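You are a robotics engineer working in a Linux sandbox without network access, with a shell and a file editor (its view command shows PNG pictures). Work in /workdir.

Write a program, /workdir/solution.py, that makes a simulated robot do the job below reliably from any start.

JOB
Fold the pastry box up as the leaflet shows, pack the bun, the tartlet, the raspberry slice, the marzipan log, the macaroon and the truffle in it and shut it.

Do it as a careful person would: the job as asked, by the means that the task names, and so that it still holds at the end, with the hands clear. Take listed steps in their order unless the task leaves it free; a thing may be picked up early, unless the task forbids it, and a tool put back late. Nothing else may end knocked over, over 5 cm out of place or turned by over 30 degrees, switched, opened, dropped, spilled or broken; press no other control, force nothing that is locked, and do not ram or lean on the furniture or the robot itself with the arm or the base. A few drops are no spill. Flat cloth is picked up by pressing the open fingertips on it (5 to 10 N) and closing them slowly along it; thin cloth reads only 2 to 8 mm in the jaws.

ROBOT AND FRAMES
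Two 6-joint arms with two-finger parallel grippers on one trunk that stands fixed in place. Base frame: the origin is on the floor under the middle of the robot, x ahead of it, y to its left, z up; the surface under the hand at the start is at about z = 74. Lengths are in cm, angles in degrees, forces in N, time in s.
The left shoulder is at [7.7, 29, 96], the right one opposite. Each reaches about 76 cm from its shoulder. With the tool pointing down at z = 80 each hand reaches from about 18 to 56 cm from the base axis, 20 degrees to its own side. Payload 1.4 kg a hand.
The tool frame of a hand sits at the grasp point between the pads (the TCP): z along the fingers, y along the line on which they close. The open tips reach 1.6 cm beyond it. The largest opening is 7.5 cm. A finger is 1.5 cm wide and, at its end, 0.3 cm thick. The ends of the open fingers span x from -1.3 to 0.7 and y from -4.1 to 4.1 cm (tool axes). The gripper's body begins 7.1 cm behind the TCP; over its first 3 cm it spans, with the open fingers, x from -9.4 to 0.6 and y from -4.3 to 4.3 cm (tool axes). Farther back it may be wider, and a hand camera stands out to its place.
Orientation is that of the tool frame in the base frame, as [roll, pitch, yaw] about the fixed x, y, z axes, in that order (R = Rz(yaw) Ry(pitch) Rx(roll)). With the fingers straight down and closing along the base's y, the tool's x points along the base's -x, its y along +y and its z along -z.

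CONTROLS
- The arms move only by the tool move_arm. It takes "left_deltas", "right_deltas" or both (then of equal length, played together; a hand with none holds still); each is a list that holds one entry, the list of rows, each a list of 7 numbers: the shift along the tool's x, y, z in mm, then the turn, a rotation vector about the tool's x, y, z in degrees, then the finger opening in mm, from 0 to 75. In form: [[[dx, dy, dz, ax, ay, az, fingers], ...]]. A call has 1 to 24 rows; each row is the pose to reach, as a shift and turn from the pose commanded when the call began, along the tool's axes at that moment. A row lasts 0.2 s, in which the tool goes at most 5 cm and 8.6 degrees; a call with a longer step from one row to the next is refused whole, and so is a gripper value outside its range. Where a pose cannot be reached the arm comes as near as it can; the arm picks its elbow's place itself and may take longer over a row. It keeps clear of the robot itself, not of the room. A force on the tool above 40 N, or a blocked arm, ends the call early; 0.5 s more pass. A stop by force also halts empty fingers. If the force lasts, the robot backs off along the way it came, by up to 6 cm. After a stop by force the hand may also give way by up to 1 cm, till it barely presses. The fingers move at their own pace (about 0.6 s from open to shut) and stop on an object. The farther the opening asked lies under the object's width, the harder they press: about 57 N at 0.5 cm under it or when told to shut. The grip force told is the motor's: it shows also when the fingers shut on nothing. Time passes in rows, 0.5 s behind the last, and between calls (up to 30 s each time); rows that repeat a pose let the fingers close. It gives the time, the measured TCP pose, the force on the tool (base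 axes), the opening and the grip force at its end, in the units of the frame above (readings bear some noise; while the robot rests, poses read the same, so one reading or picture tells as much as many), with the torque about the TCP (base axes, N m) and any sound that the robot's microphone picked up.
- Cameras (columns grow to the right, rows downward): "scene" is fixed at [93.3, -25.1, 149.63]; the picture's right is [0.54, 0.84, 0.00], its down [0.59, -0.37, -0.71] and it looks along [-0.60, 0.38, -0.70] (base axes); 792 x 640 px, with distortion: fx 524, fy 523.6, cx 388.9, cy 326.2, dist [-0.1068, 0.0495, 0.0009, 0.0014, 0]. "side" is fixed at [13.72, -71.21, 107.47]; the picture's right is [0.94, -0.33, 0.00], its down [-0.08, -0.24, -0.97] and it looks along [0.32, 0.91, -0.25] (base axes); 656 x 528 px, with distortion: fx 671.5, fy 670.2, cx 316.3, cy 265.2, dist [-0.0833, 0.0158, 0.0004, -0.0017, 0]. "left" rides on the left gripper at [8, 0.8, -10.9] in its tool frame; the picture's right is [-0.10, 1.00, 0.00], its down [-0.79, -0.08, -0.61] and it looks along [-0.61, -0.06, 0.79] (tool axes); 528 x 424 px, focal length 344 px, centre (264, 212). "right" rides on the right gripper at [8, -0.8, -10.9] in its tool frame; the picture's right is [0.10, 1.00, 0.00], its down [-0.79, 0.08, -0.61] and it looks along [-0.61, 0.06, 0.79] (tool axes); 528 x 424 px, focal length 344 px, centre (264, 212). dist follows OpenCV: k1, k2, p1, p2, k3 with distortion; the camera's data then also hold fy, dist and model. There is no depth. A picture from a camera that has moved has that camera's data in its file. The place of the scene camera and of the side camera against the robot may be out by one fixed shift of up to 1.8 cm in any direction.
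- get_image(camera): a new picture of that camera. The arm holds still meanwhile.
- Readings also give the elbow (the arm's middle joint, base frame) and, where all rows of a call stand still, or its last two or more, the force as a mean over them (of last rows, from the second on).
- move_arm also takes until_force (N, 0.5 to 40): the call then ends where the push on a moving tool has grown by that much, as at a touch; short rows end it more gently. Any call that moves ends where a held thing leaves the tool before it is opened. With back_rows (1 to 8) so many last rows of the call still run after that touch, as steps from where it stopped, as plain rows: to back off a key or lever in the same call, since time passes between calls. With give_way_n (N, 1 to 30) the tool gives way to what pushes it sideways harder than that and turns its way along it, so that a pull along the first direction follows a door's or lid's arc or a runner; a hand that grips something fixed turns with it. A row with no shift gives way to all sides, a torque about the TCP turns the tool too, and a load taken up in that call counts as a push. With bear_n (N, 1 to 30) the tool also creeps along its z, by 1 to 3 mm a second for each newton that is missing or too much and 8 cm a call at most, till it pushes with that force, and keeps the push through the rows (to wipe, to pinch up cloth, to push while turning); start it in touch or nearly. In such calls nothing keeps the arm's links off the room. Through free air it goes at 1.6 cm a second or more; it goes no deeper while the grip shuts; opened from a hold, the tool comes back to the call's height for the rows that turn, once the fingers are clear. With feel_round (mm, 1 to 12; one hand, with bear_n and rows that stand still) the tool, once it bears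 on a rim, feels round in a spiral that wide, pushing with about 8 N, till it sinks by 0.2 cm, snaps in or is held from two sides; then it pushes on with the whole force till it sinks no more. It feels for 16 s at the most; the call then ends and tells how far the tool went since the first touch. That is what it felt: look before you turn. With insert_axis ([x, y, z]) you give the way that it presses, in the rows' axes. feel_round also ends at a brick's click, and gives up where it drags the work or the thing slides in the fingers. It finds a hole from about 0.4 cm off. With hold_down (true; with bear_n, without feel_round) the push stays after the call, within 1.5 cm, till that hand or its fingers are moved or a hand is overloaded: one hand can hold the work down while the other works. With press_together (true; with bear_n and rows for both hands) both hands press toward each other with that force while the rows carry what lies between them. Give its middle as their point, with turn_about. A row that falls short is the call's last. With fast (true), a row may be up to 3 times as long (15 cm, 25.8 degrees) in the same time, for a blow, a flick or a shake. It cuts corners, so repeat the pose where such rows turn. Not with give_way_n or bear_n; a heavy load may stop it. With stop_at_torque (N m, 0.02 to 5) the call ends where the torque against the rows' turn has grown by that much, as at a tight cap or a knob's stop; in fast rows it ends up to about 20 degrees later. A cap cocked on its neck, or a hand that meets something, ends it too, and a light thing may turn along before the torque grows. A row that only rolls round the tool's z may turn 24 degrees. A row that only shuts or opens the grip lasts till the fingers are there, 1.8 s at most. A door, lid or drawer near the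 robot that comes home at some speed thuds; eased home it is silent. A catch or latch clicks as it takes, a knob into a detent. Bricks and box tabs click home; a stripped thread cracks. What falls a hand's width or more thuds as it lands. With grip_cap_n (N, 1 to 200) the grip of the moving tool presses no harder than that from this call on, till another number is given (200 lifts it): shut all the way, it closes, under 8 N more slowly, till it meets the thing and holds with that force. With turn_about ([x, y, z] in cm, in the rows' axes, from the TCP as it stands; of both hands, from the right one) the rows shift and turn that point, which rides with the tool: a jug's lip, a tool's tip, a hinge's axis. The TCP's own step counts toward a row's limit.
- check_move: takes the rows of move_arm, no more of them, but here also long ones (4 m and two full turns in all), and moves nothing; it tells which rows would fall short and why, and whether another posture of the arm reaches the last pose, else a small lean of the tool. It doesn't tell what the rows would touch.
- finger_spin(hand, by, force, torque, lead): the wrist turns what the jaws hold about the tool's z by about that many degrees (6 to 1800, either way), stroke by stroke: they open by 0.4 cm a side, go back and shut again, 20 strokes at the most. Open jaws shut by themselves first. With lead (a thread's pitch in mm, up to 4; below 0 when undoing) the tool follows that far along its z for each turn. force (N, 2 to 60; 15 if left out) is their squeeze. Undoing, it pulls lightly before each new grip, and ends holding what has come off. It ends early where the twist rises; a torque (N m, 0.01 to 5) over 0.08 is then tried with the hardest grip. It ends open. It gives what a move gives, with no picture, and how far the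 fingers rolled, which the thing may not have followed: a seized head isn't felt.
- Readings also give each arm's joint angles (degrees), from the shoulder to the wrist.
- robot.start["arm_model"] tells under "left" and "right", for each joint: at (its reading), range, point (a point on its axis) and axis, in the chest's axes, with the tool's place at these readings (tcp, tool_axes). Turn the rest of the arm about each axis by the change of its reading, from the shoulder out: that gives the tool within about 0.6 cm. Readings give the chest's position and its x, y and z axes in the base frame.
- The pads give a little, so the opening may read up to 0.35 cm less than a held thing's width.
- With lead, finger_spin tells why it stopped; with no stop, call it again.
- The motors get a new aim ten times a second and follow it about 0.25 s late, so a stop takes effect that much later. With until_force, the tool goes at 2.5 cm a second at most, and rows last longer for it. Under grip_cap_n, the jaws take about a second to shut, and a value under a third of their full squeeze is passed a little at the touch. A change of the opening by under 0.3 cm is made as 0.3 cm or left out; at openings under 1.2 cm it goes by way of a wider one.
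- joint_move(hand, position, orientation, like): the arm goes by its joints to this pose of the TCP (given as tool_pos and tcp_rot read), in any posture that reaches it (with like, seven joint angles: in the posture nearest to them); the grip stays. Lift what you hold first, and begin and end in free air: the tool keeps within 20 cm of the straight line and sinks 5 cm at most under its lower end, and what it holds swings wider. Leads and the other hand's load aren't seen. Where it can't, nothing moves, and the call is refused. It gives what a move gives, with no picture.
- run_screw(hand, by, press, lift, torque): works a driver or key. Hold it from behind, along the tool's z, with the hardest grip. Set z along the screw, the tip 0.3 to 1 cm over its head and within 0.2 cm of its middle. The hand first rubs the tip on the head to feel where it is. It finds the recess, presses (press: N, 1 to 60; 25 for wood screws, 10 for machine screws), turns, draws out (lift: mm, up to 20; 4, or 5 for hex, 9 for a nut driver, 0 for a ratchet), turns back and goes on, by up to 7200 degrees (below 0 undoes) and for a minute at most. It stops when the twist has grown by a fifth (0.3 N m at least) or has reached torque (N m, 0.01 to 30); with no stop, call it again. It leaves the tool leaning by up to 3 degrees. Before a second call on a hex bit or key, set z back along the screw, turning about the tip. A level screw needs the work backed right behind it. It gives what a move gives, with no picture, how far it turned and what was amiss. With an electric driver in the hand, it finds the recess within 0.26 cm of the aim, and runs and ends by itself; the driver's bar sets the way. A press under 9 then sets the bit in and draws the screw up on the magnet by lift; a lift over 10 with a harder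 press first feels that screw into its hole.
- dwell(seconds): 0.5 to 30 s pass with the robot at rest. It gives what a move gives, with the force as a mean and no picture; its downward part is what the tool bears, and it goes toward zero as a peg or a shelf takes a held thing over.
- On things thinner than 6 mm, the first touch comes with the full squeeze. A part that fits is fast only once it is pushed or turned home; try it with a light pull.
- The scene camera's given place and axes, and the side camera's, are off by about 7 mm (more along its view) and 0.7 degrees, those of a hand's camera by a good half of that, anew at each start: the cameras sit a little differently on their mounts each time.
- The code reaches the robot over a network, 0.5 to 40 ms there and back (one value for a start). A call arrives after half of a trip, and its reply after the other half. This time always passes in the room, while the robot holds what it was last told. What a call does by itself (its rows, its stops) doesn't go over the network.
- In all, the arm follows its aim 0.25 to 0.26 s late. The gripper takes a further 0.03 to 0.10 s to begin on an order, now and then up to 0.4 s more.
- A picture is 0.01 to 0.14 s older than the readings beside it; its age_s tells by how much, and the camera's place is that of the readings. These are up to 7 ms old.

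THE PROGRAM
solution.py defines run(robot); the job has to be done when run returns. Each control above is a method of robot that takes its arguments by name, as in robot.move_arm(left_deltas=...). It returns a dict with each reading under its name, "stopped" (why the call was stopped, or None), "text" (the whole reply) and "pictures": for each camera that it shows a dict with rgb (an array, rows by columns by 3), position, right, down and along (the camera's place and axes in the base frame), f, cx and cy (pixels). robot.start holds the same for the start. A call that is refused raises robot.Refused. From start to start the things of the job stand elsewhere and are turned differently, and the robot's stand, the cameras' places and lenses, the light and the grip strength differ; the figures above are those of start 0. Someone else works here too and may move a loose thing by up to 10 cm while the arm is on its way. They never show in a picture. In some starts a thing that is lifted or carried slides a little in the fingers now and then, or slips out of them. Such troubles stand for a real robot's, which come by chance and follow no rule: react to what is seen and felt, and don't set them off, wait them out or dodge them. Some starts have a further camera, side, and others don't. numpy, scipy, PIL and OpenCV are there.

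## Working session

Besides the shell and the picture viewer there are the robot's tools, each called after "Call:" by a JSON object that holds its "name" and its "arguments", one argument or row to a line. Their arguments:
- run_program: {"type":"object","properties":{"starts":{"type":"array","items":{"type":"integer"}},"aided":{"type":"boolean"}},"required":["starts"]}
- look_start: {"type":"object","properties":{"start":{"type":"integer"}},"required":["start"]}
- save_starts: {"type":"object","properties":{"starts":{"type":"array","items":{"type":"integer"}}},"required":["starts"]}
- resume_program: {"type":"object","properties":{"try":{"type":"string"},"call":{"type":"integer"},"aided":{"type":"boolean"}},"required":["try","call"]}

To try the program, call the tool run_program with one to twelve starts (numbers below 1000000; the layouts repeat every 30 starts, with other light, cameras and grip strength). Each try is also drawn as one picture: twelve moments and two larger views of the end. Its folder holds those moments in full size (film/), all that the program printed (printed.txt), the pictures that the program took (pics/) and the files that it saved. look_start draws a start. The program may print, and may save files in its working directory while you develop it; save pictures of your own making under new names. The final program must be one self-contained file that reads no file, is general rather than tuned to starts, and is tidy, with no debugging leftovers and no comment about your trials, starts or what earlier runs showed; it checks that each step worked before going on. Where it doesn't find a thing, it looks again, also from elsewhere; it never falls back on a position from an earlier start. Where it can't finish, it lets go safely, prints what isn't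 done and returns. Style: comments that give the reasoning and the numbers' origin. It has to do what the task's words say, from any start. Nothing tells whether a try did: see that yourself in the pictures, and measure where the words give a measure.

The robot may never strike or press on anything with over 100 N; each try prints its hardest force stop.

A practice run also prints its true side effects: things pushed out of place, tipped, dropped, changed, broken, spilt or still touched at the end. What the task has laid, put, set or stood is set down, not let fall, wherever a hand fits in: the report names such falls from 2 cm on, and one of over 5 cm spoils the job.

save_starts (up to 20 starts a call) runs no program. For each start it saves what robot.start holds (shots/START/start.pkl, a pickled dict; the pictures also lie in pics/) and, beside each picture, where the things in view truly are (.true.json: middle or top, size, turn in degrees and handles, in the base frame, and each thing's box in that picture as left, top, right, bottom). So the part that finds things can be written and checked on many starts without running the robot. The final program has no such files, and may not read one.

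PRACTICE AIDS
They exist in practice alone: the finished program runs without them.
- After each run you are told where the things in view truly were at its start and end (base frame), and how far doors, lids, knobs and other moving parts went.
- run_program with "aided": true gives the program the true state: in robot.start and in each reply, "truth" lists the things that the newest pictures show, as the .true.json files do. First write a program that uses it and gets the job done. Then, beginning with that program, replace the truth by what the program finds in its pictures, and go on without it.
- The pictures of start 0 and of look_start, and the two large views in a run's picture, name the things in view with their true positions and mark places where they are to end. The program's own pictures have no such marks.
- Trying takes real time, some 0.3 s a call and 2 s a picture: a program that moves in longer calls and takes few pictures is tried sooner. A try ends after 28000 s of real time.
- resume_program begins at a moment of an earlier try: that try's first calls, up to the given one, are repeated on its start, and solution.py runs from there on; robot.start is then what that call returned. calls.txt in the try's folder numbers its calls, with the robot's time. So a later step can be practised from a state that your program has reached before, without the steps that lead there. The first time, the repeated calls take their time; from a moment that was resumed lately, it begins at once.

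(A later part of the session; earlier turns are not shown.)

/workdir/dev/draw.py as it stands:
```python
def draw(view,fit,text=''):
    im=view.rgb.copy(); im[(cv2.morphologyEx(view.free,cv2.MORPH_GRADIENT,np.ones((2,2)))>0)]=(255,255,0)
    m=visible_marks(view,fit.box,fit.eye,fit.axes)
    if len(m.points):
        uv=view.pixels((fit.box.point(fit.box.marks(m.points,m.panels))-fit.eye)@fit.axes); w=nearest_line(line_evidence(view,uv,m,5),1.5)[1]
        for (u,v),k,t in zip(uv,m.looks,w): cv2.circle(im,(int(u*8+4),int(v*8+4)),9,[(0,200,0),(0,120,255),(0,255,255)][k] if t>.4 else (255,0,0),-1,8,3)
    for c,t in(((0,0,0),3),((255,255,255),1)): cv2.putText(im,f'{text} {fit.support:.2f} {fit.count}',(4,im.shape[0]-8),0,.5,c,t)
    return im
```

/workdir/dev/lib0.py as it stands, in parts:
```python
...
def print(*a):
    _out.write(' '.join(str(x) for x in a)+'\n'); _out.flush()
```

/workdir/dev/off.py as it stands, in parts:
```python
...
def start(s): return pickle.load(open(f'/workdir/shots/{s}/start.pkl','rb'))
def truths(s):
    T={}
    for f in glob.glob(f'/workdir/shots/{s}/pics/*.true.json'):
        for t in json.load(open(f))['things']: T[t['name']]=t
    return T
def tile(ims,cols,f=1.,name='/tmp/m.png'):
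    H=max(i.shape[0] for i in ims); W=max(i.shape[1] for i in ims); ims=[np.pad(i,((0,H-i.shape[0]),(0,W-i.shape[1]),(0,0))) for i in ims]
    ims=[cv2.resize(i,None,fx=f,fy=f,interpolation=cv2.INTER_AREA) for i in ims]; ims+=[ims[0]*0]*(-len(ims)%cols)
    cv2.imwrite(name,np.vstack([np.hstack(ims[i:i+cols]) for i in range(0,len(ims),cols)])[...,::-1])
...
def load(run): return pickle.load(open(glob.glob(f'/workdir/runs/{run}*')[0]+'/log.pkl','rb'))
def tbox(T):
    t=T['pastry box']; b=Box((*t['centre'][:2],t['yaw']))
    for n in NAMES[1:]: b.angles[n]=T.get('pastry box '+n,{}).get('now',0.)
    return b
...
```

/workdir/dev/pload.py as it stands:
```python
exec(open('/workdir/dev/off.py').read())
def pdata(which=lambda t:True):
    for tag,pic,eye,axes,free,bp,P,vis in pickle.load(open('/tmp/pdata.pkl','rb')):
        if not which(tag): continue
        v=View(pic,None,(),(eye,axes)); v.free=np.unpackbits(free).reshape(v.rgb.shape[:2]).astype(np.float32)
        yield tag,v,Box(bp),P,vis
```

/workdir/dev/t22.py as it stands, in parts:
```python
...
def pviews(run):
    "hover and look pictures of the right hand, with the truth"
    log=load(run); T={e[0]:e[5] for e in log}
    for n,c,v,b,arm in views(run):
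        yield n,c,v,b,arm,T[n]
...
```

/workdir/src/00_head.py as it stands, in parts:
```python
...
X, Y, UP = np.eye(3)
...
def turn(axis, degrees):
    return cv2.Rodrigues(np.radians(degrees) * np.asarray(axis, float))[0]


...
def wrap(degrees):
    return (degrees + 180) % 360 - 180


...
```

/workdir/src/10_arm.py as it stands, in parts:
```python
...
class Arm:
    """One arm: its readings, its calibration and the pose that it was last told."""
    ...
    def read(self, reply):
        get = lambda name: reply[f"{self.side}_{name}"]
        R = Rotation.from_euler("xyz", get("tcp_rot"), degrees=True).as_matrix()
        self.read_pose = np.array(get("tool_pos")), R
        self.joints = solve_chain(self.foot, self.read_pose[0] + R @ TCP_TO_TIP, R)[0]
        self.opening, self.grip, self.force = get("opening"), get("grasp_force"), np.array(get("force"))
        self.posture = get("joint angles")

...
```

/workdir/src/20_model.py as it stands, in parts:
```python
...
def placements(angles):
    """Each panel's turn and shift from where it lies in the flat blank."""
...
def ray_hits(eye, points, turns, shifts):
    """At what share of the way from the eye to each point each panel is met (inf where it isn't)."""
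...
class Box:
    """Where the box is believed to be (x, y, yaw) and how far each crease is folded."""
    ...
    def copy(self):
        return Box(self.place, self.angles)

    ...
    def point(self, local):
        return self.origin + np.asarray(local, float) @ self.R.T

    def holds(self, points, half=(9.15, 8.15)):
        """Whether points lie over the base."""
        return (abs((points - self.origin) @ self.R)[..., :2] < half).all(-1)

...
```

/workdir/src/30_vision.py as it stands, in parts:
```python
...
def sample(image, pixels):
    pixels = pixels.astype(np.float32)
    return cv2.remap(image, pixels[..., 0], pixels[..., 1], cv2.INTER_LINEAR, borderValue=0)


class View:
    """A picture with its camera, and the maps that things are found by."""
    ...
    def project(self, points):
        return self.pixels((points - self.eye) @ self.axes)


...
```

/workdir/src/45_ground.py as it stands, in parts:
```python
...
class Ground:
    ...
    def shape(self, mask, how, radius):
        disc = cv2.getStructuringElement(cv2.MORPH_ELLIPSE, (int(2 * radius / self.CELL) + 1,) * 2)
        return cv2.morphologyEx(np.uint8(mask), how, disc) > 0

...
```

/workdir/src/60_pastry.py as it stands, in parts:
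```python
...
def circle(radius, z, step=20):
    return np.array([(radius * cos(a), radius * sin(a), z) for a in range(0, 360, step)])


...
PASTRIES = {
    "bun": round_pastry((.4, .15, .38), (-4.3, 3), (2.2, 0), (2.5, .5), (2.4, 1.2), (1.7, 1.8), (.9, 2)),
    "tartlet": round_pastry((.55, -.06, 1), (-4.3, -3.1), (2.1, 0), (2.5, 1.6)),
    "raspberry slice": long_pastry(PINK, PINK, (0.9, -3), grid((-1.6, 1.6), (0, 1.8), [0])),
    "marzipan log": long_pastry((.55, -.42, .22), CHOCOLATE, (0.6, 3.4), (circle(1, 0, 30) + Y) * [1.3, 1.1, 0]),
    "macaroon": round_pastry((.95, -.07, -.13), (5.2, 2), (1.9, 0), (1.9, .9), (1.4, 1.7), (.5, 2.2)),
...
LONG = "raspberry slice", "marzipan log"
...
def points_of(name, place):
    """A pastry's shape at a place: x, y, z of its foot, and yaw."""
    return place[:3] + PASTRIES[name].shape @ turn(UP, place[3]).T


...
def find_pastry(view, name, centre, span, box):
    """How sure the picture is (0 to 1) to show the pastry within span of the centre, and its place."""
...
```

```bash
cd /workdir; cat > dev/t28.py <<'EOF'
# pastry finder: true scores against false scores over the data set
exec(open('/workdir/dev/pload.py').read())
import time
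if len(sys.argv)>1: exec(open(sys.argv[1]).read())
T={n:[] for n in PASTRIES}; Fa={n:[] for n in PASTRIES}; E={n:[] for n in PASTRIES}; t0=time.time()
for tag,v,b,P,vis in pdata():
    free=v.free.copy(); scene=tag.endswith('s')
    mid=np.array([45,-5.]) if scene else (v.eye+v.axes[:,2]*(75-v.eye[2])/v.axes[2,2])[:2]
    for n in PASTRIES:
        v.free=free
        if n in vis:
            s,p=find_pastry(v,n,P[n]+[.6,-.5,0,0],3,b)
            e=np.linalg.norm((p-P[n])[:2]) if p is not None else 9
            T[n].append((s if e<2 else 0,tag)); 
            if e<2 and not scene and not tag.endswith('r'): E[n].append((e,abs(wrap(2*(p[3]-P[n][3]))/2) if n in LONG else 0,tag))
        if n in P:
            v.free=free.copy(); cv2.fillConvexPoly(v.free,cv2.convexHull(np.int32(v.project(P[n][:3]+np.r_[circle(1.2,0),circle(1.2,2)]))),0)
            s,p=find_pastry(v,n,mid,30 if scene else 20,b)
            if p is not None and np.linalg.norm((p-P[n])[:2])>3:
                near=[m for m in P if np.linalg.norm((P[m]-p)[:2])<2.8]
                Fa[n].append((s,tag,near[0][:4] if near else 'box' if b.holds(p[:3]) else str(p[:2].round())))
for n in PASTRIES:
    for sc in (False,True):
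        t=sorted(x for x in T[n] if x[1].endswith('s')==sc); f=sorted((x for x in Fa[n] if x[1].endswith('s')==sc),reverse=True)
        print(n[:5],'scene' if sc else 'hand ',len(t),'med %.2f'%np.median([x[0] for x in t]),'low',' '.join('%.2f/%s'%x for x in t[:6]),'| false',' '.join('%.2f/%s/%s'%x for x in f[:4]))
    e=sorted(E[n],reverse=True); print('      err med %.2f'%np.median([x[0] for x in e]),' '.join('%.1f/%.0f/%s'%x for x in e[:3]),'yaw max',max(x[1] for x in e).round() if n in LONG else '')
print(time.time()-t0)
EOF
python dev/t28.py
```

```text
bun hand  43 med 0.30 low 0.00/56:877 0.00/58:767 0.00/58:773 0.00/58:942 0.06/58:891 0.10/58:798 | false 0.14/58:805/tart 0.14/s22r/[ 49. -15.] 0.11/58:802/tart 0.10/58:770/tart
bun scene 19 med 0.08 low 0.00/s14s 0.00/s21s 0.00/s23s 0.00/s26s 0.00/s7s 0.06/s2s | false 0.12/s3s/tart 0.12/s20s/[47. -4.] 0.07/s23s/[43. -6.] 0.07/s17s/[ 14. -20.]
      err med 0.91 1.8/0/41:711 1.5/0/41:727 1.5/0/41:776 yaw max 
tartl hand  39 med 0.27 low 0.00/56:889 0.00/56:891 0.00/58:802 0.00/58:805 0.00/58:820 0.00/58:836 | false 0.13/s22r/[ 51. -24.] 0.06/58:963/maca
tartl scene 17 med 0.26 low 0.00/s11s 0.00/s16s 0.00/s19s 0.00/s28s 0.00/s7s 0.12/s3s | false 0.18/s7s/[ 62. -28.] 0.10/s20s/[57. -9.] 0.00/s27s/[ 21. -17.]
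      err med 0.91 1.7/0/59:791 1.6/0/41:711 1.5/0/59:718 yaw max 
raspb hand  47 med 0.59 low 0.00/56:889 0.00/56:893 0.00/s20r 0.00/s22r 0.09/56:881 0.11/56:864 | false 0.20/41:714/[ 34. -31.] 0.16/56:893/[ 41. -15.] 0.08/56:860/[ 41. -15.] 0.07/59:749/[28. -8.]
raspb scene 21 med 0.36 low 0.00/s11s 0.00/s15s 0.00/s18s 0.00/s20s 0.00/s21s 0.00/s22s | false 0.43/s7s/[ 50. -24.] 0.22/s19s/[ 48. -20.] 0.08/s20s/[ 43. -13.] 0.05/s16s/[ 37. -15.]
      err med 1.03 1.8/0/41:745 1.8/39/56:881 1.8/3/41:714 yaw max 39.0
marzi hand  56 med 0.32 low 0.00/41:709 0.00/56:864 0.00/s22r 0.03/56:889 0.06/58:963 0.09/58:942 | false 0.12/56:877/[ 19. -14.] 0.08/58:878/truf 0.07/59:805/rasp 0.07/56:891/[26.  2.]
marzi scene 19 med 0.19 low 0.00/s12s 0.00/s19s 0.00/s21s 0.00/s7s 0.05/s11s 0.14/s0s | false 0.28/s7s/[ 55. -32.] 0.16/s16s/[40. -7.] 0.11/s21s/[44. -3.] 0.09/s0s/truf
      err med 1.10 2.0/1/41:711 1.8/1/58:726 1.7/6/41:747 yaw max 84.0
macar hand  34 med 0.32 low 0.00/58:942 0.00/58:963 0.00/s8r 0.08/56:868 0.14/56:887 0.16/56:860 | false 0.25/58:802/tart 0.22/59:736/tart 0.22/58:782/tart 0.21/58:724/tart
macar scene 18 med 0.35 low 0.00/s11s 0.00/s18s 0.00/s19s 0.00/s21s 0.00/s22s 0.00/s23s | false 0.25/s23s/[ 25. -12.] 0.19/s3s/tart 0.17/s4s/tart 0.12/s26s/bun
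      err med 1.01 1.4/0/56:868 1.3/0/59:825 1.3/0/59:828 yaw max 
truff hand  43 med 0.38 low 0.00/41:709 0.00/41:711 0.00/41:745 0.16/s12r 0.16/58:829 0.19/59:847 | false 0.16/59:808/marz 0.15/59:764/[16. 10.] 0.14/56:877/[ 20. -14.] 0.14/59:714/marz
truff scene 19 med 0.37 low 0.00/s12s 0.00/s21s 0.00/s22s 0.00/s23s 0.18/s19s 0.23/s24s | false 0.40/s23s/[ 27. -22.] 0.18/s12s/[30. -6.] 0.11/s17s/marz 0.11/s9s/marz
      err med 0.89 1.8/0/41:747 1.7/0/56:874 1.5/0/59:844 yaw max 
77.82863068580627
```

```bash
cd /workdir; cat > dev/t29.py <<'EOF'
exec(open('/workdir/dev/pload.py').read())
tags=sys.argv[1:]; ims=[]
for tag,v,b,P,vis in pdata(lambda t:t in tags):
    im=v.rgb.copy()
    for n in P:
        u=v.project(P[n][:3]+UP); 
        if abs(u).max()<2000: cv2.putText(im,n[:4]+('' if n in vis else '?'),tuple(map(int,u)),0,.4,(0,255,255),1)
    cv2.putText(im,tag,(5,20),0,.6,(255,255,0),2); ims.append(cv2.resize(im,(528,424)))
tile(ims,3)
EOF
grep -n "def tile" -A8 dev/off.py; python dev/t29.py 56:877 56:889 58:767 58:942 41:709 58:802
```

```text
12:def tile(ims,cols,f=1.,name='/tmp/m.png'):
13-    H=max(i.shape[0] for i in ims); W=max(i.shape[1] for i in ims); ims=[np.pad(i,((0,H-i.shape[0]),(0,W-i.shape[1]),(0,0))) for i in ims]
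14-    ims=[cv2.resize(i,None,fx=f,fy=f,interpolation=cv2.INTER_AREA) for i in ims]; ims+=[ims[0]*0]*(-len(ims)%cols)
15-    cv2.imwrite(name,np.vstack([np.hstack(ims[i:i+cols]) for i in range(0,len(ims),cols)])[...,::-1])
16-exec(open('/workdir/dev/draw.py').read())
17-def load(run): return pickle.load(open(glob.glob(f'/workdir/runs/{run}*')[0]+'/log.pkl','rb'))
18-def tbox(T):
19-    t=T['pastry box']; b=Box((*t['centre'][:2],t['yaw']))
20-    for n in NAMES[1:]: b.angles[n]=T.get('pastry box '+n,{}).get('now',0.)
```

View /tmp/m.png

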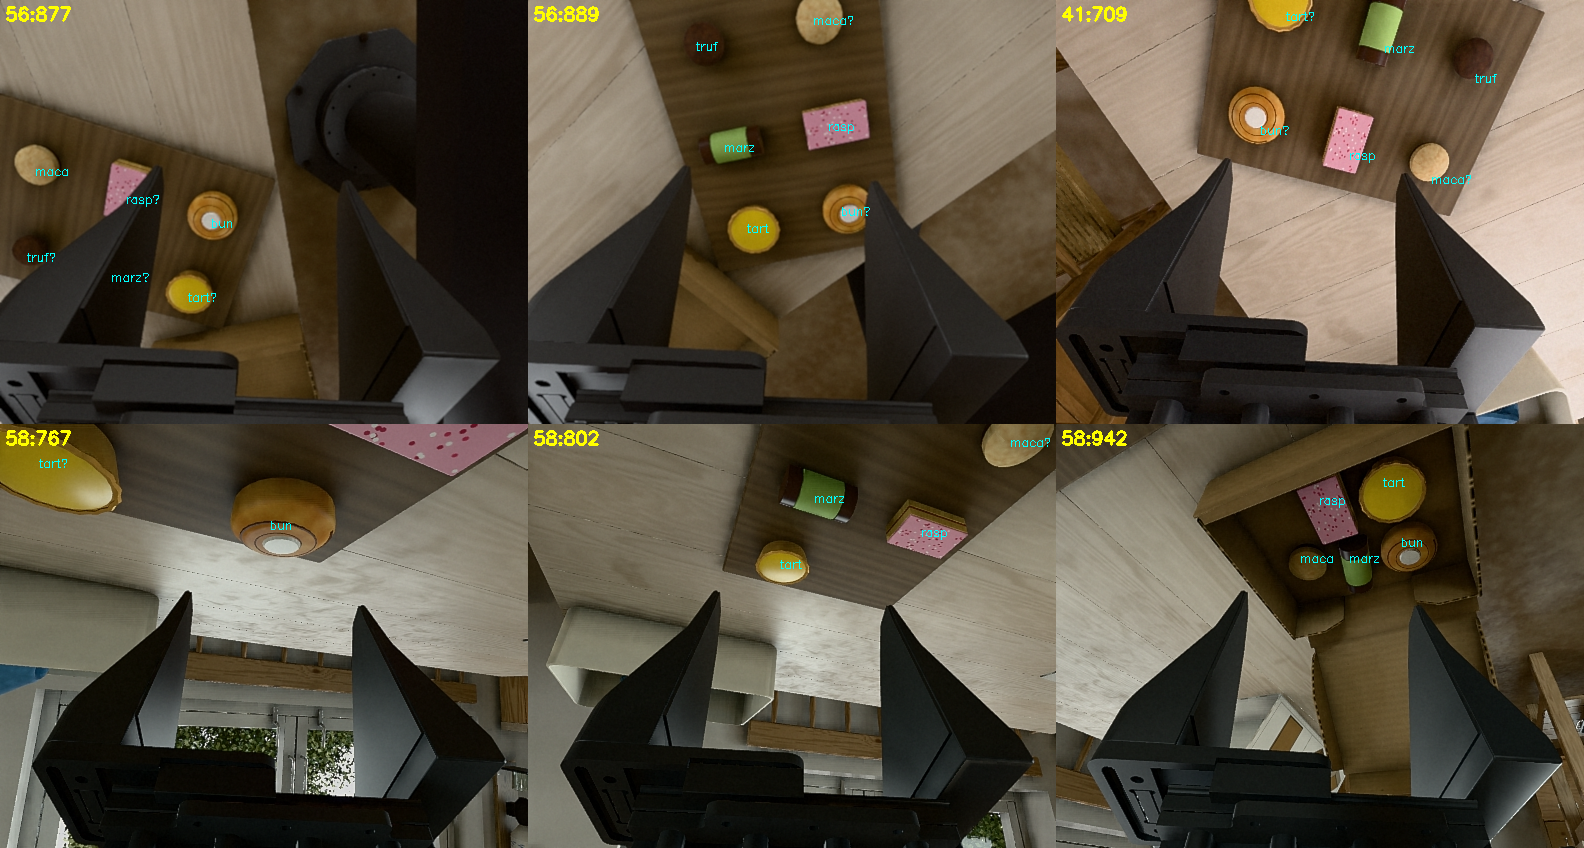

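```bash
cd /workdir; cat dev/t22.py; sed -n 1,11p dev/off.py; sed -n 20,60p dev/off.py; python - <<'EOF'
exec(open('/workdir/dev/off.py').read())
T=truths(3); print(T['bun'])
L=load('073_start58')
for e in L:
    if e[0]==802: print(e[1],e[2],{k:(v if k=='truth' and 0 else type(v)) for k,v in e[3].items()}); print([t for t in e[3].get('truth',[])][:2] if isinstance(e[3].get('truth'),list) else e[3].get('truth',{}).get('tartlet'))
EOF
```

```text
exec(open('/workdir/dev/off.py').read())
def pviews(run):
    "hover and look pictures of the right hand, with the truth"
    log=load(run); T={e[0]:e[5] for e in log}
    for n,c,v,b,arm in views(run):
        yield n,c,v,b,arm,T[n]
if __name__=='__main__':
  ims=[]
  for n,c,v,b,arm,T in pviews(sys.argv[1]):
    if c!='right': continue
    tip=v.tip; name=min(PASTRIES,key=lambda k:np.linalg.norm(np.array(T[k]['centre'])[:2]-tip[:2]) if k in T else 99); t=np.r_[T[name]['centre'][:2],T[name]['foot_top_z'][0],T[name]['yaw']]
    if np.linalg.norm(t[:2]-tip[:2])<3 and tip[2]<82 and arm.opening>7:
        q,p=find_pastry(v,name,t,2.5,b); f,sh=fit_pastry(v,name,p); im=v.rgb.copy()
        for pl,col in((f,(0,255,255)),(t,(255,0,255))):
            h=cv2.convexHull(np.float32(v.project(points_of(name,pl)))); cv2.polylines(im,[np.int32(h*8)],True,col,1,cv2.LINE_AA,3)
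        print(n,name,'%.2f'%q,(p-t)[:2],f-t,'%.2f'%sh); u,w=np.int32(v.project(t[:3]+UP)); ims.append(cv2.resize(np.pad(im,((90,90),(90,90),(0,0)))[w:w+180,u:u+180],None,fx=2,fy=2))
  tile(ims,4)
# offline: real modules + helpers
import sys,glob,json,pickle,time,os
exec(''.join(open(f).read() for f in sorted(glob.glob('/workdir/src/*.py'))))
np.set_printoptions(precision=2, suppress=True, linewidth=170)
if os.path.exists('/tmp/m.png'): os.remove('/tmp/m.png')
def start(s): return pickle.load(open(f'/workdir/shots/{s}/start.pkl','rb'))
def truths(s):
    T={}
    for f in glob.glob(f'/workdir/shots/{s}/pics/*.true.json'):
        for t in json.load(open(f))['things']: T[t['name']]=t
    return T
    for n in NAMES[1:]: b.angles[n]=T.get('pastry box '+n,{}).get('now',0.)
    return b
def views(run,cal=None):
    "yield n,camera,view,true box,arm"
    log=load(run); s=int(glob.glob(f'/workdir/runs/{run}*')[0].split('start')[-1])%30; st=start(s); A={h:Arm(h,st) for h in('left','right')}
    for n,name,k,rep,state,T in log:
        if name=='get_image':
            c=k['camera']; arm=A.get(c)
            if arm: arm.calibration=(state['cal'] if cal is None else log[cal][4]['cal'])[c=='right']
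            if n==log[0][0]: continue
            yield n,c,View(rep['pictures'][c],arm,[a for a in A.values() if a is not arm]),(tbox(T) if 'pastry box' in T else None),arm
        elif 'left_tool_pos' in rep:
            for a in A.values(): a.read(rep)
{'name': 'bun', 'centre': [43.6, 3.5, 75.8], 'size': [5.0, 5.0, 2.0], 'yaw': -17.0, 'tilt': 0, 'foot_top_z': [74.8, 76.8], 'box': [72, 162, 123, 206]}
get_image {'camera': 'right'} {'stopped': <class 'NoneType'>, 'text': <class 'str'>, 'taken': <class 'str'>, 'truth': <class 'list'>, 'pictures': <class 'dict'>}
[{'name': 'pastry box', 'centre': [36.3, 15.6, 74.1], 'size': [18.3, 16.3, 0.3], 'yaw': -2.0, 'tilt': 0, 'foot_top_z': [74.0, 74.3]}, {'name': 'bun', 'centre': [32.4, 19.3, 75.3], 'size': [5.0, 5.0, 2.0], 'yaw': -21.0, 'tilt': 0, 'foot_top_z': [74.3, 76.3]}]
```

Call:
{"name": "save_starts", "arguments": {
  "starts": [100,101,102,103,104,105,106,107,108,109,110,111,112,113,114,115,116,117,118,119]
}}

```text
shots/100: start.pkl, pics/000_scene.true.json, pics/000_right.true.json, pics/000_left.true.json, pics/000_side.true.json
shots/101: start.pkl, pics/000_scene.true.json, pics/000_right.true.json, pics/000_left.true.json, pics/000_side.true.json
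shots/102: start.pkl, pics/000_scene.true.json, pics/000_right.true.json, pics/000_left.true.json, pics/000_side.true.json
shots/103: start.pkl, pics/000_scene.true.json, pics/000_right.true.json, pics/000_left.true.json, pics/000_side.true.json
shots/104: start.pkl, pics/000_scene.true.json, pics/000_right.true.json, pics/000_left.true.json, pics/000_side.true.json
shots/105: start.pkl, pics/000_scene.true.json, pics/000_right.true.json, pics/000_left.true.json, pics/000_side.true.json
shots/106: start.pkl, pics/000_scene.true.json, pics/000_right.true.json, pics/000_left.true.json, pics/000_side.true.json
shots/107: start.pkl, pics/000_scene.true.json, pics/000_right.true.json, pics/000_left.true.json, pics/000_side.true.json
shots/108: start.pkl, pics/000_scene.true.json, pics/000_right.true.json, pics/000_left.true.json, pics/000_side.true.json
shots/109: start.pkl, pics/000_scene.true.json, pics/000_right.true.json, pics/000_left.true.json, pics/000_side.true.json
shots/110: start.pkl, pics/000_scene.true.json, pics/000_right.true.json, pics/000_left.true.json, pics/000_side.true.json
shots/111: start.pkl, pics/000_scene.true.json, pics/000_right.true.json, pics/000_left.true.json, pics/000_side.true.json
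shots/112: start.pkl, pics/000_scene.true.json, pics/000_right.true.json, pics/000_left.true.json, pics/000_side.true.json
shots/113: start.pkl, pics/000_scene.true.json, pics/000_right.true.json, pics/000_left.true.json, pics/000_side.true.json
shots/114: start.pkl, pics/000_scene.true.json, pics/000_right.true.json, pics/000_left.true.json, pics/000_side.true.json
shots/115: start.pkl, pics/000_scene.true.json, pics/000_right.true.json, pics/000_left.true.json, pics/000_side.true.json
shots/116: start.pkl, pics/000_scene.true.json, pics/000_right.true.json, pics/000_left.true.json, pics/000_side.true.json
shots/117: start.pkl, pics/000_scene.true.json, pics/000_right.true.json, pics/000_left.true.json, pics/000_side.true.json
shots/118: start.pkl, pics/000_scene.true.json, pics/000_right.true.json, pics/000_left.true.json, pics/000_side.true.json
shots/119: start.pkl, pics/000_scene.true.json, pics/000_right.true.json, pics/000_left.true.json, pics/000_side.true.json
```

Call:
{"name": "save_starts", "arguments": {
  "starts": [120,121,122,123,124,125,126,127,128,129,130,131,132,133,134,135,136,137,138,139]
}}

```text
shots/120: start.pkl, pics/000_scene.true.json, pics/000_right.true.json, pics/000_left.true.json, pics/000_side.true.json
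shots/121: start.pkl, pics/000_scene.true.json, pics/000_right.true.json, pics/000_left.true.json, pics/000_side.true.json
shots/122: start.pkl, pics/000_scene.true.json, pics/000_right.true.json, pics/000_left.true.json, pics/000_side.true.json
shots/123: start.pkl, pics/000_scene.true.json, pics/000_right.true.json, pics/000_left.true.json, pics/000_side.true.json
shots/124: start.pkl, pics/000_scene.true.json, pics/000_right.true.json, pics/000_left.true.json, pics/000_side.true.json
shots/125: start.pkl, pics/000_scene.true.json, pics/000_right.true.json, pics/000_left.true.json, pics/000_side.true.json
shots/126: start.pkl, pics/000_scene.true.json, pics/000_right.true.json, pics/000_left.true.json, pics/000_side.true.json
shots/127: start.pkl, pics/000_scene.true.json, pics/000_right.true.json, pics/000_left.true.json, pics/000_side.true.json
shots/128: start.pkl, pics/000_scene.true.json, pics/000_right.true.json, pics/000_left.true.json, pics/000_side.true.json
shots/129: start.pkl, pics/000_scene.true.json, pics/000_right.true.json, pics/000_left.true.json, pics/000_side.true.json
shots/130: start.pkl, pics/000_scene.true.json, pics/000_right.true.json, pics/000_left.true.json, pics/000_side.true.json
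shots/131: start.pkl, pics/000_scene.true.json, pics/000_right.true.json, pics/000_left.true.json, pics/000_side.true.json
shots/132: start.pkl, pics/000_scene.true.json, pics/000_right.true.json, pics/000_left.true.json, pics/000_side.true.json
shots/133: start.pkl, pics/000_scene.true.json, pics/000_right.true.json, pics/000_left.true.json, pics/000_side.true.json
shots/134: start.pkl, pics/000_scene.true.json, pics/000_right.true.json, pics/000_left.true.json, pics/000_side.true.json
shots/135: start.pkl, pics/000_scene.true.json, pics/000_right.true.json, pics/000_left.true.json, pics/000_side.true.json
shots/136: start.pkl, pics/000_scene.true.json, pics/000_right.true.json, pics/000_left.true.json, pics/000_side.true.json
shots/137: start.pkl, pics/000_scene.true.json, pics/000_right.true.json, pics/000_left.true.json, pics/000_side.true.json
shots/138: start.pkl, pics/000_scene.true.json, pics/000_right.true.json, pics/000_left.true.json, pics/000_side.true.json
shots/139: start.pkl, pics/000_scene.true.json, pics/000_right.true.json, pics/000_left.true.json, pics/000_side.true.json
```

```bash
cd /workdir; cat > dev/pdata.py <<'EOF'
# pastry pictures with truth -> /tmp/pd/TAG.pkl : (tag, picture, eye, axes, free, box place, angles, {name: place}, visible)
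exec(open('/workdir/dev/t22.py').read().split("if __name__")[0])
os.makedirs('/tmp/pd',exist_ok=True); N=0
def add(tag,v,b,T,boxes=None):
    global N
    P={}
    for n in PASTRIES:
        if n not in T: continue
        t=np.r_[T[n]['centre'][:2],T[n]['foot_top_z'][0],T[n]['yaw']]
        if t[2]<75.2: P[n]=t
    vis={n:t for n,t in P.items() if sample(v.free,v.project(t[:3]+circle(PASTRIES[n].width/2+.8,1.2))[None]).min()>.9 and (t[:3]-v.eye)@v.axes[:,2]>5}
    if b is not None and b.angles['left side']>45:
        vis={n:t for n,t in vis.items() if np.isinf(np.where((h:=ray_hits((v.eye-b.origin)@b.R,(t[:3]+circle(1.5,1.9,60)-b.origin)@b.R,*placements(b.angles)))<1,h,np.inf)).all()}
    if not vis: return
    pic=dict(v.picture)
    if boxes is not None:
        d=[]
        for n in vis:
            if n in boxes:
                u=v.project(points_of(n,P[n])); bx=np.array(boxes[n]).reshape(2,2)
                if abs((bx[1]-bx[0])-(u.max(0)-u.min(0))).max()<8: d.append(bx.mean(0)-.5-(u.max(0)+u.min(0))/2)
        if not d: return
        d=np.median(d,0); pic['cx']+=d[0]; pic['cy']+=d[1]; vis={n:t for n,t in vis.items() if n in boxes}
    else:
        d=[(p-P[n])[:2] for n in vis for s,p in [find_pastry(v,n,P[n],3,b)] if s>.15 and np.linalg.norm((p-P[n])[:2])<2.5]
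        if d: add.shift=np.median(d,0)
        P={n:t+np.r_[add.shift,0,0] for n,t in P.items()}
    pickle.dump((tag,pic,v.eye,v.axes,np.packbits(v.free>.5),b.place,dict(b.angles),P,list(vis)),open(f'/tmp/pd/{tag}.pkl','wb')); N+=1
add.shift=np.zeros(2)
for run in sys.argv[1:]:
  if run=='starts':
    for s in [*range(30),*range(100,140)]:
        st=start(s); A=[Arm(h,st) for h in('left','right')]; T=truths(s); b=tbox(T)
        B=lambda c:{t['name']:t['box'] for t in json.load(open(f'/workdir/shots/{s}/pics/000_{c}.true.json'))['things'] if 'box' in t}
        add(f's{s}r',View(st['pictures']['right'],A[1],A[:1]),b,T,B('right')); add(f's{s}s',View(st['pictures']['scene'],None,A),b,T,B('scene'))
  else:
    S={e[0]:e[4] for e in load(run)}
    for n,c,v,b,arm,T in pviews(run):
        if c=='right' and arm.opening>7 and S[n] and S[n]['angles']['back wall']>20: add(f'{run.split("start")[-1]}:{n}',v,Box(S[n]['place'],S[n]['angles']),T)
print(N)
EOF
cat > dev/pload.py <<'EOF'
exec(open('/workdir/dev/off.py').read())
def pdata(which=lambda t:True):
    for f in sorted(glob.glob('/tmp/pd/*.pkl')):
        if not which(f.split('/')[-1][:-4]): continue
        tag,pic,eye,axes,free,bp,ang,P,vis=pickle.load(open(f,'rb'))
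        v=View(pic,None,(),(eye,axes)); v.free=np.unpackbits(free).reshape(v.rgb.shape[:2]).astype(np.float32)
        yield tag,v,Box(bp,ang),P,vis
EOF
rm -f /tmp/pdata.pkl; ls runs | tail -12; python dev/pdata.py starts 072_start14 073_start56 073_start41 073_start58 073_start59; du -sh /tmp/pd
```

```text
069_start13
070_start13
071_start14
072_start14
073_start34
073_start41
073_start43
073_start48
073_start54
073_start56
073_start58
073_start59
215
201M	/tmp/pd
```

```bash
cd /workdir; cat > dev/t30.py <<'EOF'
exec(open('/workdir/dev/pload.py').read())
R=[]
for tag,v,b,P,vis in pdata():
    r,g,bl=np.moveaxis(np.log(cv2.GaussianBlur(v.rgb.astype(np.float32)+30,(0,0),.9)),-1,0); C=np.dstack([(r+g+bl)/3,r-g,g-bl])
    for n in vis:
        p=P[n]; t=turn(UP,p[3]).T
        sk=sample(C,v.project(p[:3]+PASTRIES[n].skin@t)[None])[0]; rg=sample(C,v.project(p[:3]+PASTRIES[n].ring@t)[None])[0]
        R.append((tag,n,'box' if b.holds(p[:3]) else 'scene' if tag.endswith('s') else 'hand',sk,rg))
    if tag.endswith('r') or tag.endswith('s'):
        q=b.point(np.array([[14,10,0],[-14,10,0],[12,-16,0],[-12,-16,0],[14,30,0.]])); u=v.project(q)[None]; ok=sample(v.free,u)[0]>.9
        if ok.sum()>2: R.append((tag,'table','scene' if tag.endswith('s') else 'hand',sample(C,u)[0][ok],np.median(sample(C,v.project(P['bun'][:3]+PASTRIES['bun'].ring)[None])[0],0)[None]))
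pickle.dump(R,open('/tmp/pcol.pkl','wb'))
for n in [*PASTRIES,'table']:
  for w in('hand','scene','box'):
    parts=[('',slice(None))] if 'log' not in n else [('mid',slice(3,15)),('end',[0,1,2,15,16,17])]
    if n=='bun': parts=[('in',slice(0,6)),('out',slice(6,None))]
    for pn,ix in parts:
        S=[(sk[ix],np.median(rg,0)) for t,m,k,sk,rg in R if m==n and k==w and rg.min()>-2 and rg[:,0].min()>1]
        if not S: continue
        A=np.concatenate([np.c_[s[:,0]-g[0],s[:,1:]] for s,g in S]); Gd=np.array([g for s,g in S])
        print(n[:5],pn,w,len(S),'10/50/90',*[np.percentile(A[:,k],[10,50,90]) for k in range(3)],'ground',np.median(Gd,0),Gd.std(0))
EOF
python dev/t30.py
```

```text
bun in hand 35 10/50/90 [0.23 0.45 0.79] [0.08 0.24 0.33] [0.12 0.45 0.74] ground [4.51 0.15 0.27] [0.17 0.06 0.12]
bun out hand 35 10/50/90 [0.01 0.36 0.58] [0.18 0.28 0.34] [0.28 0.63 0.82] ground [4.51 0.15 0.27] [0.17 0.06 0.12]
bun in scene 43 10/50/90 [0.4  0.55 0.72] [0.16 0.22 0.28] [0.25 0.4  0.55] ground [4.48 0.2  0.39] [0.15 0.04 0.09]
bun out scene 43 10/50/90 [0.16 0.36 0.58] [0.22 0.28 0.34] [0.4  0.58 0.78] ground [4.48 0.2  0.39] [0.15 0.04 0.09]
bun in box 16 10/50/90 [0.2  0.43 0.74] [0.24 0.31 0.36] [0.34 0.62 0.77] ground [4.48 0.22 0.4 ] [0.31 0.01 0.08]
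bun out box 16 10/50/90 [-0.15  0.29  0.62] [0.27 0.33 0.39] [0.52 0.69 0.94] ground [4.48 0.22 0.4 ] [0.31 0.01 0.08]
tartl  hand 41 10/50/90 [0.31 0.54 0.83] [0.09 0.14 0.18] [0.35 1.02 1.41] ground [4.52 0.16 0.29] [0.16 0.03 0.09]
tartl  scene 40 10/50/90 [0.4  0.5  0.65] [0.12 0.16 0.19] [0.75 1.07 1.37] ground [4.47 0.2  0.44] [0.15 0.03 0.1 ]
tartl  box 10 10/50/90 [0.41 0.64 0.78] [0.14 0.16 0.21] [0.7  1.31 1.4 ] ground [3.88 0.21 0.42] [0.22 0.01 0.05]
raspb  hand 57 10/50/90 [0.7  0.86 1.01] [0.23 0.29 0.35] [-0.12 -0.08 -0.04] ground [4.45 0.18 0.31] [0.19 0.04 0.1 ]
raspb  scene 48 10/50/90 [0.56 0.75 0.87] [0.26 0.3  0.34] [-0.1  -0.06 -0.  ] ground [4.59 0.22 0.34] [0.15 0.03 0.06]
raspb  box 9 10/50/90 [0.71 0.97 1.36] [0.28 0.32 0.38] [-0.11 -0.07 -0.04] ground [3.85 0.21 0.37] [0.31 0.02 0.06]
marzi mid hand 65 10/50/90 [0.28 0.57 0.79] [-0.2  -0.16 -0.1 ] [0.39 0.48 0.63] ground [4.47 0.15 0.28] [0.18 0.03 0.07]
marzi end hand 65 10/50/90 [-0.54 -0.26  0.37] [0.06 0.27 0.38] [0.03 0.25 0.44] ground [4.47 0.15 0.28] [0.18 0.03 0.07]
marzi mid scene 44 10/50/90 [0.27 0.58 0.78] [-0.17 -0.12 -0.02] [0.39 0.47 0.54] ground [4.43 0.16 0.36] [0.14 0.03 0.07]
marzi end scene 44 10/50/90 [-0.44 -0.17  0.26] [0.06 0.21 0.33] [0.17 0.38 0.52] ground [4.43 0.16 0.36] [0.14 0.03 0.07]
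marzi mid box 7 10/50/90 [0.33 0.69 0.92] [-0.18 -0.14 -0.06] [0.41 0.53 0.85] ground [3.84 0.22 0.46] [0.2  0.02 0.07]
marzi end box 7 10/50/90 [-0.22 -0.02  0.5 ] [-0.11  0.19  0.35] [0.12 0.34 0.58] ground [3.84 0.22 0.46] [0.2  0.02 0.07]
macar  hand 38 10/50/90 [0.26 0.65 0.92] [0.11 0.14 0.18] [0.26 0.32 0.39] ground [4.48 0.16 0.31] [0.26 0.04 0.1 ]
macar  scene 45 10/50/90 [0.33 0.63 0.86] [0.1  0.14 0.18] [0.25 0.31 0.37] ground [4.52 0.18 0.35] [0.14 0.03 0.05]
macar  box 4 10/50/90 [0.01 0.57 0.94] [0.17 0.2  0.22] [0.38 0.46 0.64] ground [3.85 0.22 0.47] [0.1  0.02 0.05]
truff  hand 55 10/50/90 [-0.56 -0.26 -0.05] [0.23 0.29 0.34] [0.17 0.28 0.4 ] ground [4.45 0.15 0.28] [0.27 0.04 0.09]
truff  scene 47 10/50/90 [-0.42 -0.23 -0.07] [0.22 0.28 0.33] [0.19 0.3  0.38] ground [4.49 0.17 0.31] [0.13 0.03 0.05]
truff  box 2 10/50/90 [-0.25 -0.02  0.07] [0.21 0.31 0.34] [0.18 0.24 0.33] ground [3.84 0.2  0.37] [0.17 0.01 0.08]
table  scene 64 10/50/90 [0.45 0.72 0.9 ] [0.04 0.08 0.13] [0.09 0.14 0.21] ground [4.49 0.19 0.37] [0.17 0.07 0.12]
```

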